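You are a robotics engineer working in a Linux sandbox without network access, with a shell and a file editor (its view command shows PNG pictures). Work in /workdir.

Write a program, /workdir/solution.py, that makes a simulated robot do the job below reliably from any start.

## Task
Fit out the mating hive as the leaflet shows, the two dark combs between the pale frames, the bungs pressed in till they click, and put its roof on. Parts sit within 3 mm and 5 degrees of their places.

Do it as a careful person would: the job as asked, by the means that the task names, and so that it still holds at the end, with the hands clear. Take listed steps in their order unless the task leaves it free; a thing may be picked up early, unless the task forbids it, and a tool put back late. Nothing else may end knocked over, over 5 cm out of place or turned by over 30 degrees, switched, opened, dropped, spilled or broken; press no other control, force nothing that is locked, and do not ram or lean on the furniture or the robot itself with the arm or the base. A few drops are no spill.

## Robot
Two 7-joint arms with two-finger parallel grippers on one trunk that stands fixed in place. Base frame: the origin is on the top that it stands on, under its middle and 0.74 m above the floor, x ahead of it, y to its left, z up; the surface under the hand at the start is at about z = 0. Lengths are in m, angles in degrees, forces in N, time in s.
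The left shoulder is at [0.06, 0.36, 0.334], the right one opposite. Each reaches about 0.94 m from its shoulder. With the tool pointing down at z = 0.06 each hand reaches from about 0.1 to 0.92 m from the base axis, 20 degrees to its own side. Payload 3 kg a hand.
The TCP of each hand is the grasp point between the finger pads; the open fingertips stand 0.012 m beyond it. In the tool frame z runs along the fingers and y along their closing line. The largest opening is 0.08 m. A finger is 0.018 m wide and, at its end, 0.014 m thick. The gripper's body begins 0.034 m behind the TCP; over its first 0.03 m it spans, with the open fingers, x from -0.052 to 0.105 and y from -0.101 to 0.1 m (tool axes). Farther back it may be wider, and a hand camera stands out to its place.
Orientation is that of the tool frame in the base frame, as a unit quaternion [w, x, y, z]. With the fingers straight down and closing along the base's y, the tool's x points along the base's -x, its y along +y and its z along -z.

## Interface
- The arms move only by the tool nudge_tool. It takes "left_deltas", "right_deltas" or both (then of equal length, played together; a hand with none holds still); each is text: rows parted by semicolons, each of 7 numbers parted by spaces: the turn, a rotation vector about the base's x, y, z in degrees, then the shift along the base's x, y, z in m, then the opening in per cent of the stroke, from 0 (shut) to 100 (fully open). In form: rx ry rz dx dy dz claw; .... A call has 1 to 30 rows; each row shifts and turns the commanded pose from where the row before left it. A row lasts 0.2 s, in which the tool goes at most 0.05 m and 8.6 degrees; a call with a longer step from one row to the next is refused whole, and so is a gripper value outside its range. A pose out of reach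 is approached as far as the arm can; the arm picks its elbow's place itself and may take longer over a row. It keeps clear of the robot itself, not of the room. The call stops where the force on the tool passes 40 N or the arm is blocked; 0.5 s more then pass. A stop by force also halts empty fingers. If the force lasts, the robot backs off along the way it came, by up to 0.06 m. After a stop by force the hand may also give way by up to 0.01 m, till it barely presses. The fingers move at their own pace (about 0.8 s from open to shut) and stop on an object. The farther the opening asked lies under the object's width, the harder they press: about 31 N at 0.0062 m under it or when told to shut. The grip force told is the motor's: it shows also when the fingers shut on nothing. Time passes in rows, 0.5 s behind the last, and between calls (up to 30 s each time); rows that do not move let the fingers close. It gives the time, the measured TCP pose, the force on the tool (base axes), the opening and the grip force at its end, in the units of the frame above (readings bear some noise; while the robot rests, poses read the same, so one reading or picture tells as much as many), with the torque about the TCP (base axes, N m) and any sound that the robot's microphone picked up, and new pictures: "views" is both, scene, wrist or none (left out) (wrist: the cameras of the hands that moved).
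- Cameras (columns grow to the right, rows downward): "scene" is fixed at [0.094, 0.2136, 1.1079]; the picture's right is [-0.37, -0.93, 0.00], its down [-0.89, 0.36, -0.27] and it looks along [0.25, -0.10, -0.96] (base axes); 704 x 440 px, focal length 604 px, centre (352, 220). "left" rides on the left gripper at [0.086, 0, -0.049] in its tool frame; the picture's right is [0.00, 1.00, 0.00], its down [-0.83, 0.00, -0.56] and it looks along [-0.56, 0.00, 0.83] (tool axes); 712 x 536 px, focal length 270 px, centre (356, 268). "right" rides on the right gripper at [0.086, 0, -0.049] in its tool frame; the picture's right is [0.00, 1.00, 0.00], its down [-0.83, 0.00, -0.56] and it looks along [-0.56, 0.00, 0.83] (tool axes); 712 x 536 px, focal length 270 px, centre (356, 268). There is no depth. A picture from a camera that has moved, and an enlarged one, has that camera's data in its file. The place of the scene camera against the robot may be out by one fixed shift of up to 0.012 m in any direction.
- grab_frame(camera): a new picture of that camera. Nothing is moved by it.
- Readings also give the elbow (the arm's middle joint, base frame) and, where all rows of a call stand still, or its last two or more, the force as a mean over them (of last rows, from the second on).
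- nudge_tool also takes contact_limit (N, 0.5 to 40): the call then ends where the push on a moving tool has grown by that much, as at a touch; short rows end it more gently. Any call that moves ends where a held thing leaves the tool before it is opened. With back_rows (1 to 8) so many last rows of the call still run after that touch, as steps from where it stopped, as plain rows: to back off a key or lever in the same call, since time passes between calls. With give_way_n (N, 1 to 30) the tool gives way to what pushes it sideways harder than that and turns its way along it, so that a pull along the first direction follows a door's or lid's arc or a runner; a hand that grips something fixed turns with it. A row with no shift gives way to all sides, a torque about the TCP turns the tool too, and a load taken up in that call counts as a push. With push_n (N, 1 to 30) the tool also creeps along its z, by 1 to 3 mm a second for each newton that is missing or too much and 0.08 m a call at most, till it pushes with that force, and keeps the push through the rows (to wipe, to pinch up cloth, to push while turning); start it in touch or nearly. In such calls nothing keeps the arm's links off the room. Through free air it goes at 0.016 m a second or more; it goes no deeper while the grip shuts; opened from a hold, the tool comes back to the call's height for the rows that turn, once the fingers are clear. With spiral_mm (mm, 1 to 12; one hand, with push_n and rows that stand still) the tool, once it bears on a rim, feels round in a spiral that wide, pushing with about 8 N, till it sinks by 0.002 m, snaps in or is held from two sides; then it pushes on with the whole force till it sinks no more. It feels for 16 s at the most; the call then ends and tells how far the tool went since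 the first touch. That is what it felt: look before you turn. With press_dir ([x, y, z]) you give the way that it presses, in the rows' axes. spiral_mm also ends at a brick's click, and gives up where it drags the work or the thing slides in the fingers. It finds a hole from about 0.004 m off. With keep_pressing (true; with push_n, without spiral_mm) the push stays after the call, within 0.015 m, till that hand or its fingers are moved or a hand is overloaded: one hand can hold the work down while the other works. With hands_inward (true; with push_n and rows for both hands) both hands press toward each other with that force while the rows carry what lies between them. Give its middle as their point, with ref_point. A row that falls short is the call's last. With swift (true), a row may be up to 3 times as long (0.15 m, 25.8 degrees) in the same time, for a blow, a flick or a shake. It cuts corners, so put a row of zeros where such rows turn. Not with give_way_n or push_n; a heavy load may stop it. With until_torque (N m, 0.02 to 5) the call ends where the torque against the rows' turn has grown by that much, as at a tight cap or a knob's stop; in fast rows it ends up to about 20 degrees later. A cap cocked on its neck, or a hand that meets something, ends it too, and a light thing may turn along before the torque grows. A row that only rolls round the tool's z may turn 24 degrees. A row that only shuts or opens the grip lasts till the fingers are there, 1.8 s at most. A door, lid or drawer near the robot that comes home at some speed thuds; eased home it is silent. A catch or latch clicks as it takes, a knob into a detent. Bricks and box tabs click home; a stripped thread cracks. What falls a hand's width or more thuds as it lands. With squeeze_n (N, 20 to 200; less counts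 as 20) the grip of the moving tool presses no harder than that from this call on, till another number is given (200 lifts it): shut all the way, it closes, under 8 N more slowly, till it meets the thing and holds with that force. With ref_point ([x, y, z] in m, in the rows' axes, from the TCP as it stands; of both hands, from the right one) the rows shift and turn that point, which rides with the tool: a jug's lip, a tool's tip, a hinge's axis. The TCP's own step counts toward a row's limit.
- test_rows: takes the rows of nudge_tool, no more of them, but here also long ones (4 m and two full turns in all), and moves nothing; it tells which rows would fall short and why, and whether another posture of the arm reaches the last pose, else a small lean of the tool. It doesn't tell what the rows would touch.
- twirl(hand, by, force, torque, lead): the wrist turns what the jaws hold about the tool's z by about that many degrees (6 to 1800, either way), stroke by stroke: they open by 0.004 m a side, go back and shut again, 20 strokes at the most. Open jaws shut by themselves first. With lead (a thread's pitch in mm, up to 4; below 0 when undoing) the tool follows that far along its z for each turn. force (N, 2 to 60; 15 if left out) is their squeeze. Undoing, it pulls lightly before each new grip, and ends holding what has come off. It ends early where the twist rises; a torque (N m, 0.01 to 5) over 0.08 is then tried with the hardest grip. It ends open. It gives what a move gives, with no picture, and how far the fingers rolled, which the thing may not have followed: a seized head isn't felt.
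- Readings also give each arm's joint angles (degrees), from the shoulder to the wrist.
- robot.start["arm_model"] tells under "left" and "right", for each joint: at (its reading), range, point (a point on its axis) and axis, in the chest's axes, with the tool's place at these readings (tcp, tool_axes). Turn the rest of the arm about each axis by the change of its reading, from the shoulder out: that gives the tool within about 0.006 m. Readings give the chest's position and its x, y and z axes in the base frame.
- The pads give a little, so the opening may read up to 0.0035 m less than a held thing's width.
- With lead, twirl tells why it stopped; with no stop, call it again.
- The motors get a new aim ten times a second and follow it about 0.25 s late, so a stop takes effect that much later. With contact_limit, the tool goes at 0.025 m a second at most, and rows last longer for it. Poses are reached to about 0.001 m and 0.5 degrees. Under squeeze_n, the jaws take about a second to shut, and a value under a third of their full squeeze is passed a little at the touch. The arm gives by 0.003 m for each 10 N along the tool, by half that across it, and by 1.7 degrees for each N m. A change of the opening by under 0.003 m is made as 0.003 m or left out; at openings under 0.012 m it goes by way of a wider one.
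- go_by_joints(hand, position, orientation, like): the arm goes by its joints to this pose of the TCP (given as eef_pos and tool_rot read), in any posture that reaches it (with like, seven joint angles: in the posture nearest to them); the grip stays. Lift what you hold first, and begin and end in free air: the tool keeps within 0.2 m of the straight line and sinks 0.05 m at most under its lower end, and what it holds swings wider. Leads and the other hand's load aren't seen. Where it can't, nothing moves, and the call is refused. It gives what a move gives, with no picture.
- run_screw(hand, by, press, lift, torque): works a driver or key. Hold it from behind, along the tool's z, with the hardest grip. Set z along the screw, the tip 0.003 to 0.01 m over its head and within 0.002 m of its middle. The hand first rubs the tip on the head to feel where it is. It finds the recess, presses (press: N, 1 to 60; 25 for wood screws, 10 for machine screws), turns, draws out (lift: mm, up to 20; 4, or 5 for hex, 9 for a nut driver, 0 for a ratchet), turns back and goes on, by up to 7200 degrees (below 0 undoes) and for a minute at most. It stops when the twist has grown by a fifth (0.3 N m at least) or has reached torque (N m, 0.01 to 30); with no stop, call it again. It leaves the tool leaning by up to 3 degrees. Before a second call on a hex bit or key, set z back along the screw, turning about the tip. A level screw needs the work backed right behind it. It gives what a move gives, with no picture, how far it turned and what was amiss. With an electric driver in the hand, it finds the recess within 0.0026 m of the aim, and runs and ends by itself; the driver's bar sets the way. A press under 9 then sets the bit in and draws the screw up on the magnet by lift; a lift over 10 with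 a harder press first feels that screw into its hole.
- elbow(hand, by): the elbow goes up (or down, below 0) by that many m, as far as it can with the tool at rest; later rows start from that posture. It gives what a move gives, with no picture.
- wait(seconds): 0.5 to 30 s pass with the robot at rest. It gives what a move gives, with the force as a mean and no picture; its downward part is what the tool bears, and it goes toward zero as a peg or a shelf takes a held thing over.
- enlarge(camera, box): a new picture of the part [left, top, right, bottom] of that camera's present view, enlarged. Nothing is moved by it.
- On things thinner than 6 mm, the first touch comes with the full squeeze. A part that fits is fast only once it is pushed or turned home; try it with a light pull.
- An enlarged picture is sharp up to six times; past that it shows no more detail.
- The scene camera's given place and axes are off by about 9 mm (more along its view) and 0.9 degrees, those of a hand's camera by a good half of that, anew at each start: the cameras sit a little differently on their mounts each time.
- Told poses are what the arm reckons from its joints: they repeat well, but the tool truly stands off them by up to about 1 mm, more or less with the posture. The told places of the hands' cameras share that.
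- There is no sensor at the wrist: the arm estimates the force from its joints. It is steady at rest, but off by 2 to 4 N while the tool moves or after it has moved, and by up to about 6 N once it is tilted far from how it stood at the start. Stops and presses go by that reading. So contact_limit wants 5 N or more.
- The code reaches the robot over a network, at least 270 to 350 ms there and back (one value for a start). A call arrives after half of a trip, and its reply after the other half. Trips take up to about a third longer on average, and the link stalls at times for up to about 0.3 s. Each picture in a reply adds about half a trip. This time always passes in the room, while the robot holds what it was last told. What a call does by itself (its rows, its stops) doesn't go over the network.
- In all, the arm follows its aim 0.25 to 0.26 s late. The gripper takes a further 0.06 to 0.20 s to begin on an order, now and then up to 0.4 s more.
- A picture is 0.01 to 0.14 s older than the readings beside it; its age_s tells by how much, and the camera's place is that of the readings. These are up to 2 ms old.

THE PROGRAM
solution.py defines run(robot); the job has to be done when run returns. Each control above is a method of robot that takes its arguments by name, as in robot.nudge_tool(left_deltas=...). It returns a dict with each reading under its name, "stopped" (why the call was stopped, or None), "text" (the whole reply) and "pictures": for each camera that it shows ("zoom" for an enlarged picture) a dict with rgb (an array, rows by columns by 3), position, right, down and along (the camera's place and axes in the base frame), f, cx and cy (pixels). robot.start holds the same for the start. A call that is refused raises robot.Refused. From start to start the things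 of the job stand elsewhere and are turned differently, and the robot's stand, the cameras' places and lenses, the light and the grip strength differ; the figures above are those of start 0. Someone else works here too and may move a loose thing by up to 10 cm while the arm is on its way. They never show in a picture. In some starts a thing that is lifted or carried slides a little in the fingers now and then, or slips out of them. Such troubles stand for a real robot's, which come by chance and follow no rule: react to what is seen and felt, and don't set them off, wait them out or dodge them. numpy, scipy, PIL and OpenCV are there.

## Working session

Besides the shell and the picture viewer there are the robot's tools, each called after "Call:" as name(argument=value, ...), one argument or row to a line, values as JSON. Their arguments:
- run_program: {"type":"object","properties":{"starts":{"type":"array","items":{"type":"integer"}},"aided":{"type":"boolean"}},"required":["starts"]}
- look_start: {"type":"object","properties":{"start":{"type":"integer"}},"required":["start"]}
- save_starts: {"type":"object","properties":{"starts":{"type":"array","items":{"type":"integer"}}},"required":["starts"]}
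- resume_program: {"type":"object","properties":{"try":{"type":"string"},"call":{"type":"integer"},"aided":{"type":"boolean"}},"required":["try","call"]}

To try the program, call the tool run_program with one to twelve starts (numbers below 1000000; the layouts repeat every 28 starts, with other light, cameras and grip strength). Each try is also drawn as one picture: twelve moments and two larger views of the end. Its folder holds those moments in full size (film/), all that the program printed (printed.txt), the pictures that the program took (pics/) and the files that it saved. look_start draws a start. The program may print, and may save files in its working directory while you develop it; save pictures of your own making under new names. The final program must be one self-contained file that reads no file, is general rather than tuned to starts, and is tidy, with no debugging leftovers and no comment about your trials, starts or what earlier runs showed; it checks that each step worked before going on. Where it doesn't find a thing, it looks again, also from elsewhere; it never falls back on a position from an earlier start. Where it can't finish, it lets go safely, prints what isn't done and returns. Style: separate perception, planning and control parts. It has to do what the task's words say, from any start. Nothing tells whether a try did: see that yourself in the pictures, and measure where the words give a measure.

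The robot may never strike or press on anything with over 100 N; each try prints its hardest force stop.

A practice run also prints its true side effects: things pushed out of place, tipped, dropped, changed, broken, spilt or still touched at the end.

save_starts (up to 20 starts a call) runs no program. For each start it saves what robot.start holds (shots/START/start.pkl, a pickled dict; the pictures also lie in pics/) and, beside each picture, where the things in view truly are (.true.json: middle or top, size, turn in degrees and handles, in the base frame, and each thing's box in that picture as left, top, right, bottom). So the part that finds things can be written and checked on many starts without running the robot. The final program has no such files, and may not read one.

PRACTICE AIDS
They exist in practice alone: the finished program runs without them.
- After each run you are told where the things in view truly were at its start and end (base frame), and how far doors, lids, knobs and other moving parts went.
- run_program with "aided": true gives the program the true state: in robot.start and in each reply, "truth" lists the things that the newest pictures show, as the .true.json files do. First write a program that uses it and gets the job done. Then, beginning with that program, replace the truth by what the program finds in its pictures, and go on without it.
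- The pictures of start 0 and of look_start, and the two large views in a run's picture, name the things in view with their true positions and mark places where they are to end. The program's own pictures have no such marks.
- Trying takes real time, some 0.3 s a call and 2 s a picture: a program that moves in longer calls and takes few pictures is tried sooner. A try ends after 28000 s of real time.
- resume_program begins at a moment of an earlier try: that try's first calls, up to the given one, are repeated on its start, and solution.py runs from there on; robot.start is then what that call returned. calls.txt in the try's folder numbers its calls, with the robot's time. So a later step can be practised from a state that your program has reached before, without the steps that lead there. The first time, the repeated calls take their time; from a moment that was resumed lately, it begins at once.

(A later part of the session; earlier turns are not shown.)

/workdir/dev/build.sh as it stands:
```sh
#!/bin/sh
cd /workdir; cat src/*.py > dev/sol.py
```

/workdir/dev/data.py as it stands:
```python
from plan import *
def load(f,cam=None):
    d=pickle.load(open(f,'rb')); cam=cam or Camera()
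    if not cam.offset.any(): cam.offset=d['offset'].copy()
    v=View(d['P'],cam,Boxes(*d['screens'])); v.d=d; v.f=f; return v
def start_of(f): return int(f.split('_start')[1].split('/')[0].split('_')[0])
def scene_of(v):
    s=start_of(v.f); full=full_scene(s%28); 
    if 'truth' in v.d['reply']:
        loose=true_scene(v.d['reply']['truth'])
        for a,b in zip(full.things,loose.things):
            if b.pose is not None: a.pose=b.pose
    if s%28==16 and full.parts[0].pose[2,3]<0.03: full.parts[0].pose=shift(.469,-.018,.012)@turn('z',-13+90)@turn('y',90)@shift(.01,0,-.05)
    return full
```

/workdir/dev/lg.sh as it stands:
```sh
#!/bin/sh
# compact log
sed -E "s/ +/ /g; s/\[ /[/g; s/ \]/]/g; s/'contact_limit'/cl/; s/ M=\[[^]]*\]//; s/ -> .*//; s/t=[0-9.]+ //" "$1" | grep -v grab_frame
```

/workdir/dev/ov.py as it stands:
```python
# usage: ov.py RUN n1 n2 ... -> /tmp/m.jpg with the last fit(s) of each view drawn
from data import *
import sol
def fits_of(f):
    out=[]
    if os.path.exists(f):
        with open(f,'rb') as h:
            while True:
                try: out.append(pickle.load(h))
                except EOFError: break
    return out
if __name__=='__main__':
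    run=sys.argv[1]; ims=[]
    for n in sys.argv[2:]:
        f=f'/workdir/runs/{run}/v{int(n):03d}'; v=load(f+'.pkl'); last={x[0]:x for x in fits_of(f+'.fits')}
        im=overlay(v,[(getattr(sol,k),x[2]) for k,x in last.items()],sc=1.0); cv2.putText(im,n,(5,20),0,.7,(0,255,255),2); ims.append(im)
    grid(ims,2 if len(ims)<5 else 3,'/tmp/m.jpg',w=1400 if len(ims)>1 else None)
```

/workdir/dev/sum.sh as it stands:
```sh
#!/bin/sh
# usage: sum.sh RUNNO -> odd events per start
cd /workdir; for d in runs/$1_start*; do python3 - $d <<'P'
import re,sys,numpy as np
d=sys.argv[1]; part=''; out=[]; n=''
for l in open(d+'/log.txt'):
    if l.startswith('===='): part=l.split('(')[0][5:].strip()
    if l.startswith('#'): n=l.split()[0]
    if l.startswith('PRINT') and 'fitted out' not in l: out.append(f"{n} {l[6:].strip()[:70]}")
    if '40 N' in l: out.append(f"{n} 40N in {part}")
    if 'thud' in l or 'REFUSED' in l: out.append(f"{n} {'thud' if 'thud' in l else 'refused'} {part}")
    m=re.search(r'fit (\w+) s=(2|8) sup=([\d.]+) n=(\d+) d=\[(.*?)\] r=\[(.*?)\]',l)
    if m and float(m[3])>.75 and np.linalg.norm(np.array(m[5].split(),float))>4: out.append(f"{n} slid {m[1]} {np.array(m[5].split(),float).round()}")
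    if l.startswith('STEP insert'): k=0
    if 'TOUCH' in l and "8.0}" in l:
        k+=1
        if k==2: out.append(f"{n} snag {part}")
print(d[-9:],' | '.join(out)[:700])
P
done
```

Call:
run_program(
  starts=[183,190,176,174,180,191,184,177,195,182],
)

```text
start 183: the program ran to its end; ended at 234 s after 89 calls; force stops 0; side effects: none; picture: runs/028_start183/film.png
truly, at the start (base frame, m): foundation frame middle [0.467, 0.177, 0.058], turned -95.0 degrees; comb frame middle [0.461, 0.098, 0.058], turned -95.0 degrees; comb frame middle [0.457, 0.058, 0.058], turned -95.0 degrees; foundation frame middle [0.464, 0.137, 0.058], turned -95.0 degrees; queen excluder middle [0.454, 0.018, 0.064], turned -95.0 degrees; entrance gate middle [0.461, -0.201, 0.004], turned -86.0 degrees; syrup feeder middle [0.195, -0.002, 0.053], turned -167.0 degrees; crown board middle [0.18, -0.562, 0.013], turned 140.0 degrees; hive roof middle [0.468, -0.573, 0.032], turned -85.0 degrees; cork bung middle [0.291, 0.058, 0.012], turned 143.0 degrees; cork bung middle [0.299, 0.168, 0.012], turned -118.0 degrees; leaflet middle [0.684, -0.25, 0.133], turned -90.0 degrees; mating hive middle [0.258, -0.25, 0.069], turned -90.0 degrees; frame rack middle [0.459, 0.078, 0.014], turned -95.0 degrees
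truly, at the end (base frame, m): foundation frame middle [0.467, 0.177, 0.058], turned -95.0 degrees; comb frame middle [0.461, 0.098, 0.058], turned -95.0 degrees; comb frame middle [0.457, 0.058, 0.058], turned -95.0 degrees; foundation frame middle [0.464, 0.137, 0.058], turned -95.0 degrees; queen excluder middle [0.454, 0.018, 0.064], turned -95.0 degrees; entrance gate middle [0.126, -0.25, 0.019], turned -92.0 degrees; syrup feeder middle [0.195, -0.002, 0.053], turned -167.0 degrees; crown board middle [0.18, -0.562, 0.013], turned 140.0 degrees; hive roof middle [0.468, -0.573, 0.032], turned -85.0 degrees; cork bung middle [0.291, 0.058, 0.012], turned 143.0 degrees; cork bung middle [0.299, 0.168, 0.012], turned -118.0 degrees
gate: the gate slipped out of the left hand
gate: there is no way to take the gate to its seat
gate: there is no way to take the gate to its seat
gate: there is no way to take the gate to its seat
Stopped: the gate could not be fitted.
Not done: gate, excluder, feeder, first comb, second comb, first pale frame, second pale frame, crown board, first bung, second bung, roof.

start 190: the program ran to its end; ended at 731 s after 372 calls; force stops 0; side effects: none; picture: runs/028_start190/film.png
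truly, at the start (base frame, m): foundation frame middle [0.418, 0.158, 0.058], turned -93.0 degrees; comb frame middle [0.413, 0.078, 0.058], turned -93.0 degrees; comb frame middle [0.411, 0.038, 0.058], turned -93.0 degrees; foundation frame middle [0.415, 0.118, 0.058], turned -93.0 degrees; queen excluder middle [0.408, -0.002, 0.064], turned -93.0 degrees; entrance gate middle [0.6, 0.056, 0.004], turned -84.0 degrees; syrup feeder middle [0.159, -0.005, 0.053], turned 127.0 degrees; crown board middle [0.156, -0.551, 0.013], turned 3.0 degrees; hive roof middle [0.459, -0.557, 0.032], turned 89.0 degrees; cork bung middle [0.269, 0.032, 0.012], turned -90.0 degrees; cork bung middle [0.271, 0.113, 0.012], turned 64.0 degrees; leaflet middle [0.672, -0.246, 0.133], turned -91.0 degrees; mating hive middle [0.258, -0.25, 0.069], turned -90.0 degrees; frame rack middle [0.412, 0.058, 0.014], turned -93.0 degrees
truly, at the end (base frame, m): entrance gate middle [0.181, -0.251, 0.062], turned -90.0 degrees; crown board middle [0.276, -0.252, 0.138], turned 90.0 degrees; hive roof middle [0.277, -0.251, 0.153], turned -90.0 degrees; cork bung middle [0.276, -0.327, 0.138], turned -25.0 degrees; cork bung middle [0.276, -0.177, 0.138], turned 80.0 degrees
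The hive is fitted out.

start 176: the program ran to its end; ended at 782 s after 413 calls; force stops 0; side effects: none; picture: runs/028_start176/film.png
truly, at the start (base frame, m): foundation frame middle [0.556, 0.517, 0.058], turned -117.0 degrees; comb frame middle [0.52, 0.446, 0.058], turned -117.0 degrees; comb frame middle [0.502, 0.41, 0.058], turned -117.0 degrees; foundation frame middle [0.538, 0.482, 0.058], turned -117.0 degrees; queen excluder middle [0.484, 0.375, 0.064], turned -117.0 degrees; entrance gate middle [0.505, -0.007, 0.004], turned 174.0 degrees; syrup feeder middle [0.246, 0.315, 0.053], turned -95.0 degrees; crown board middle [0.208, -0.16, 0.013], turned -11.0 degrees; hive roof middle [0.514, -0.23, 0.032], turned -96.0 degrees; cork bung middle [0.24, 0.419, 0.012], turned -75.0 degrees; cork bung middle [0.302, 0.405, 0.012], turned -124.0 degrees; leaflet middle [0.734, 0.1, 0.133], turned -90.0 degrees; mating hive middle [0.307, 0.1, 0.069], turned -90.0 degrees; frame rack middle [0.511, 0.428, 0.014], turned -117.0 degrees
truly, at the end (base frame, m): entrance gate middle [0.23, 0.099, 0.062], turned -90.0 degrees; crown board middle [0.325, 0.1, 0.138], turned 90.0 degrees; hive roof middle [0.325, 0.098, 0.153], turned -90.0 degrees; cork bung middle [0.325, 0.025, 0.138], turned -115.0 degrees; cork bung middle [0.325, 0.175, 0.138], turned -149.0 degrees; frame rack middle [0.511, 0.428, 0.014], turned -117.0 degrees
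feeder: the right hand can't reach its aim
The hive is fitted out.

start 174: the program ran to its end; ended at 760 s after 376 calls; force stops 0; side effects: none; picture: runs/028_start174/film.png
truly, at the start (base frame, m): foundation frame middle [0.494, 0.15, 0.058], turned -90.0 degrees; comb frame middle [0.494, 0.07, 0.058], turned -90.0 degrees; comb frame middle [0.494, 0.03, 0.058], turned -90.0 degrees; foundation frame middle [0.494, 0.11, 0.058], turned -90.0 degrees; queen excluder middle [0.495, -0.01, 0.064], turned -90.0 degrees; entrance gate middle [0.595, -0.252, 0.004], turned 4.0 degrees; syrup feeder middle [0.259, 0.037, 0.053], turned 0.0 degrees; crown board middle [0.229, -0.552, 0.013], turned -33.0 degrees; hive roof middle [0.501, -0.517, 0.032], turned -85.0 degrees; cork bung middle [0.359, 0.098, 0.012], turned 160.0 degrees; cork bung middle [0.256, 0.173, 0.012], turned -58.0 degrees; mating hive middle [0.308, -0.2, 0.069], turned -90.0 degrees; leaflet middle [0.734, -0.2, 0.133], turned -90.0 degrees; frame rack middle [0.494, 0.05, 0.014], turned -90.0 degrees
truly, at the end (base frame, m): foundation frame middle [0.325, -0.108, 0.074], turned 90.0 degrees; entrance gate middle [0.231, -0.2, 0.062], turned -90.0 degrees; crown board middle [0.325, -0.2, 0.138], turned 90.0 degrees; hive roof middle [0.325, -0.2, 0.153], turned 90.0 degrees; cork bung middle [0.326, -0.275, 0.138], turned -163.0 degrees
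gate: the gate slipped out of the right hand
The hive is fitted out.

start 180: the program ran to its end; ended at 656 s after 332 calls; force stops 0; side effects: none; picture: runs/028_start180/film.png
truly, at the start (base frame, m): foundation frame middle [0.48, 0.159, 0.058], turned -93.0 degrees; comb frame middle [0.475, 0.079, 0.058], turned -93.0 degrees; comb frame middle [0.473, 0.039, 0.058], turned -93.0 degrees; foundation frame middle [0.477, 0.119, 0.058], turned -93.0 degrees; queen excluder middle [0.471, -0.001, 0.064], turned -93.0 degrees; entrance gate middle [0.533, -0.235, 0.004], turned -163.0 degrees; syrup feeder middle [0.215, -0.038, 0.053], turned -71.0 degrees; crown board middle [0.228, -0.552, 0.013], turned -69.0 degrees; hive roof middle [0.49, -0.538, 0.032], turned -83.0 degrees; cork bung middle [0.355, 0.066, 0.012], turned -94.0 degrees; cork bung middle [0.33, -0.015, 0.012], turned -71.0 degrees; mating hive middle [0.308, -0.25, 0.069], turned -90.0 degrees; leaflet middle [0.723, -0.292, 0.133], turned -87.0 degrees; frame rack middle [0.474, 0.059, 0.014], turned -93.0 degrees
truly, at the end (base frame, m): entrance gate middle [0.231, -0.251, 0.062], turned -90.0 degrees; crown board middle [0.327, -0.251, 0.138], turned 90.0 degrees; hive roof middle [0.326, -0.252, 0.153], turned 90.0 degrees; cork bung middle [0.327, -0.326, 0.138], turned 75.0 degrees; cork bung middle [0.326, -0.176, 0.138], turned 20.0 degrees
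The hive is fitted out.

start 191: the program ran to its end; ended at 272 s after 116 calls; force stops 0; side effects: none; picture: runs/028_start191/film.png
truly, at the start (base frame, m): foundation frame middle [0.523, 0.196, 0.058], turned -92.0 degrees; comb frame middle [0.52, 0.116, 0.058], turned -92.0 degrees; comb frame middle [0.519, 0.076, 0.058], turned -92.0 degrees; foundation frame middle [0.522, 0.156, 0.058], turned -92.0 degrees; queen excluder middle [0.518, 0.036, 0.064], turned -92.0 degrees; entrance gate middle [0.483, -0.176, 0.004], turned 173.0 degrees; syrup feeder middle [0.231, 0.036, 0.053], turned -52.0 degrees; crown board middle [0.234, -0.519, 0.013], turned -171.0 degrees; hive roof middle [0.527, -0.492, 0.032], turned -90.0 degrees; cork bung middle [0.36, 0.073, 0.012], turned 55.0 degrees; cork bung middle [0.336, 0.183, 0.012], turned -105.0 degrees; leaflet middle [0.732, -0.151, 0.133], turned -89.0 degrees; frame rack middle [0.52, 0.096, 0.014], turned -92.0 degrees; mating hive middle [0.308, -0.2, 0.069], turned -90.0 degrees
truly, at the end (base frame, m): foundation frame middle [0.523, 0.196, 0.058], turned -92.0 degrees; comb frame middle [0.52, 0.116, 0.058], turned -92.0 degrees; comb frame middle [0.519, 0.076, 0.058], turned -92.0 degrees; foundation frame middle [0.522, 0.156, 0.058], turned -92.0 degrees; queen excluder middle [0.552, -0.275, 0.003], turned -122.0 degrees; entrance gate middle [0.231, -0.2, 0.062], turned -90.0 degrees; syrup feeder middle [0.231, 0.036, 0.053], turned -52.0 degrees; crown board middle [0.234, -0.519, 0.013], turned -171.0 degrees; hive roof middle [0.527, -0.492, 0.032], turned -90.0 degrees; cork bung middle [0.36, 0.073, 0.012], turned 55.0 degrees; cork bung middle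 [0.336, 0.183, 0.012], turned -105.0 degrees
excluder: the excluder slipped out of the left hand
excluder: there is no way to take the excluder to its seat
excluder: there is no way to take the excluder to its seat
excluder: there is no way to take the excluder to its seat
Stopped: the excluder could not be fitted.
Not done: excluder, feeder, first comb, second comb, first pale frame, second pale frame, crown board, first bung, second bung, roof.

start 184: the program ran to its end; ended at 1188 s after 561 calls; force stops 1, the hardest at 40 N; side effects: none; picture: runs/028_start184/film.png
truly, at the start (base frame, m): foundation frame middle [0.547, 0.427, 0.058], turned -110.0 degrees; comb frame middle [0.52, 0.352, 0.058], turned -110.0 degrees; comb frame middle [0.506, 0.315, 0.058], turned -110.0 degrees; foundation frame middle [0.533, 0.39, 0.058], turned -110.0 degrees; queen excluder middle [0.493, 0.277, 0.064], turned -110.0 degrees; entrance gate middle [0.469, -0.018, 0.012], turned -13.0 degrees; syrup feeder middle [0.548, -0.038, 0.053], turned 170.0 degrees; crown board middle [0.269, -0.227, 0.013], turned 0.0 degrees; hive roof middle [0.511, -0.348, 0.032], turned -90.0 degrees; cork bung middle [0.373, 0.231, 0.012], turned -69.0 degrees; cork bung middle [0.264, 0.353, 0.012], turned -93.0 degrees; mating hive middle [0.308, 0.0, 0.069], turned -90.0 degrees; leaflet middle [0.734, 0.0, 0.133], turned -90.0 degrees; frame rack middle [0.513, 0.333, 0.014], turned -110.0 degrees
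truly, at the end (base frame, m): entrance gate middle [0.231, -0.001, 0.062], turned -90.0 degrees; crown board middle [0.327, -0.002, 0.138], turned 90.0 degrees; hive roof middle [0.327, -0.001, 0.153], turned -90.0 degrees; cork bung middle [0.327, 0.073, 0.138], turned 134.0 degrees; cork bung middle [0.327, -0.077, 0.138], turned -66.0 degrees; frame rack middle [0.513, 0.333, 0.014], turned -110.0 degrees
second bung: the second bung doesn't click
second bung: the second bung is not where it was
second bung: the second bung is not where it was
second bung: the second bung is not where it was
second bung: the second bung is not where it was
second bung: the second bung is not where it was
second bung: the second bung is not where it was
second bung: the second bung is not where it was
second bung: the second bung is not where it was
second bung: the second bung is not where it was
second bung: the second bung is not where it was
The hive is fitted out.

start 177: the program ran to its end; ended at 1137 s after 525 calls; force stops 0; side effects: none; picture: runs/028_start177/film.png
truly, at the start (base frame, m): foundation frame middle [0.461, 0.159, 0.058], turned -81.0 degrees; comb frame middle [0.474, 0.08, 0.058], turned -81.0 degrees; comb frame middle [0.48, 0.041, 0.058], turned -81.0 degrees; foundation frame middle [0.468, 0.12, 0.058], turned -81.0 degrees; queen excluder middle [0.486, 0.001, 0.064], turned -81.0 degrees; entrance gate middle [0.552, -0.29, 0.004], turned 1.0 degrees; syrup feeder middle [0.437, -0.241, 0.053], turned -156.0 degrees; crown board middle [0.194, -0.519, 0.013], turned 12.0 degrees; hive roof middle [0.469, -0.553, 0.032], turned -95.0 degrees; cork bung middle [0.335, -0.025, 0.012], turned -98.0 degrees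; cork bung middle [0.254, 0.058, 0.012], turned -32.0 degrees; mating hive middle [0.258, -0.25, 0.069], turned -90.0 degrees; frame rack middle [0.477, 0.061, 0.014], turned -81.0 degrees; leaflet middle [0.684, -0.25, 0.133], turned -90.0 degrees
truly, at the end (base frame, m): entrance gate middle [0.181, -0.251, 0.062], turned -90.0 degrees; crown board middle [0.275, -0.252, 0.138], turned 90.0 degrees; hive roof middle [0.275, -0.252, 0.153], turned 90.0 degrees; cork bung middle [0.275, -0.327, 0.138], turned 151.0 degrees; cork bung middle [0.275, -0.177, 0.138], turned -48.0 degrees
gate: the gate doesn't sit right
gate: there is no way to take the gate to its seat
crown board: the crown board slipped out of the right hand
first bung: the first bung doesn't click
first bung: the first bung is not where it was
first bung: the first bung is not where it was
first bung: the first bung is not where it was
first bung: the first bung is not where it was
first bung: the first bung is not where it was
The hive is fitted out.

start 195: the program ran to its end; ended at 328 s after 130 calls; force stops 0; side effects: none; picture: runs/028_start195/film.png
truly, at the start (base frame, m): foundation frame middle [0.42, 0.163, 0.058], turned -82.0 degrees; comb frame middle [0.431, 0.084, 0.058], turned -82.0 degrees; comb frame middle [0.437, 0.044, 0.058], turned -82.0 degrees; foundation frame middle [0.426, 0.124, 0.058], turned -82.0 degrees; queen excluder middle [0.442, 0.005, 0.064], turned -82.0 degrees; entrance gate middle [0.465, -0.201, 0.004], turned -123.0 degrees; syrup feeder middle [0.426, -0.299, 0.053], turned -178.0 degrees; crown board middle [0.197, -0.529, 0.013], turned -12.0 degrees; hive roof middle [0.47, -0.526, 0.032], turned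 -93.0 degrees; cork bung middle [0.206, -0.028, 0.012], turned -109.0 degrees; cork bung middle [0.179, 0.04, 0.012], turned -87.0 degrees; leaflet middle [0.684, -0.25, 0.133], turned -90.0 degrees; frame rack middle [0.434, 0.064, 0.014], turned -82.0 degrees; mating hive middle [0.258, -0.25, 0.069], turned -90.0 degrees
truly, at the end (base frame, m): foundation frame middle [0.42, 0.163, 0.058], turned -82.0 degrees; comb frame middle [0.431, 0.084, 0.058], turned -82.0 degrees; comb frame middle [0.437, 0.044, 0.058], turned -82.0 degrees; foundation frame middle [0.426, 0.124, 0.058], turned -82.0 degrees; queen excluder middle [0.442, 0.005, 0.064], turned -82.0 degrees; entrance gate middle [0.18, -0.25, 0.062], turned -90.0 degrees; syrup feeder middle [0.64, 0.109, 0.053], turned 0.0 degrees; crown board middle [0.197, -0.529, 0.013], turned -12.0 degrees; hive roof middle [0.47, -0.526, 0.032], turned -93.0 degrees; cork bung middle [0.206, -0.028, 0.012], turned -109.0 degrees; cork bung middle [0.179, 0.04, 0.012], turned -87.0 degrees
gate: the gate doesn't sit right
gate: there is no way to take the gate to its seat
gate: there is no way to take the gate to its seat
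gate: the gate is not where it was
gate: there is no way to take the gate to its seat
Stopped: the gate could not be fitted.
Not done: gate, excluder, feeder, first comb, second comb, first pale frame, second pale frame, crown board, first bung, second bung, roof.

start 182: the program ran to its end; ended at 557 s after 235 calls; force stops 0; side effects: none; picture: runs/028_start182/film.png
truly, at the start (base frame, m): foundation frame middle [0.478, 0.343, 0.058], turned -91.0 degrees; comb frame middle [0.476, 0.263, 0.058], turned -91.0 degrees; comb frame middle [0.475, 0.223, 0.058], turned -91.0 degrees; foundation frame middle [0.477, 0.303, 0.058], turned -91.0 degrees; queen excluder middle [0.475, 0.183, 0.064], turned -91.0 degrees; entrance gate middle [0.158, 0.175, 0.004], turned -45.0 degrees; syrup feeder middle [0.45, 0.041, 0.053], turned 100.0 degrees; crown board middle [0.24, -0.385, 0.013], turned -92.0 degrees; hive roof middle [0.445, -0.343, 0.032], turned -86.0 degrees; cork bung middle [0.345, 0.191, 0.012], turned -115.0 degrees; cork bung middle [0.299, 0.34, 0.012], turned 42.0 degrees; leaflet middle [0.676, -0.033, 0.133], turned -88.0 degrees; mating hive middle [0.258, -0.05, 0.069], turned -90.0 degrees; frame rack middle [0.476, 0.243, 0.014], turned -91.0 degrees
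truly, at the end (base frame, m): foundation frame middle [0.478, 0.343, 0.058], turned -91.0 degrees; comb frame middle [0.476, 0.263, 0.058], turned -91.0 degrees; comb frame middle [0.475, 0.223, 0.058], turned -92.0 degrees; foundation frame middle [0.477, 0.303, 0.058], turned -91.0 degrees; queen excluder middle [0.276, -0.093, 0.068], turned 90.0 degrees; entrance gate middle [0.18, -0.05, 0.062], turned -90.0 degrees; syrup feeder middle [0.342, 0.154, 0.032], turned -7.0 degrees; crown board middle [0.24, -0.385, 0.013], turned -92.0 degrees; hive roof middle [0.445, -0.343, 0.032], turned -86.0 degrees; cork bung middle [0.282, 0.198, 0.012], turned -98.0 degrees; cork bung middle [0.299, 0.34, 0.012], turned 42.0 degrees; frame rack middle [0.476, 0.243, 0.014], turned -91.0 degrees
feeder: the feeder slipped out of the left hand
feeder: the left hand missed the feeder
feeder: the first bung is not where it was
feeder: the feeder is not where it was
feeder: the feeder is not where it was
feeder: there is no way to take the feeder to its seat
feeder: the left hand missed the feeder
feeder: the first bung is not where it was
feeder: there is no way to take the feeder to its seat
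feeder: there is no way to take the feeder to its seat
Stopped: the feeder could not be fitted.
Not done: feeder, first comb, second comb, first pale frame, second pale frame, crown board, first bung, second bung, roof.
```

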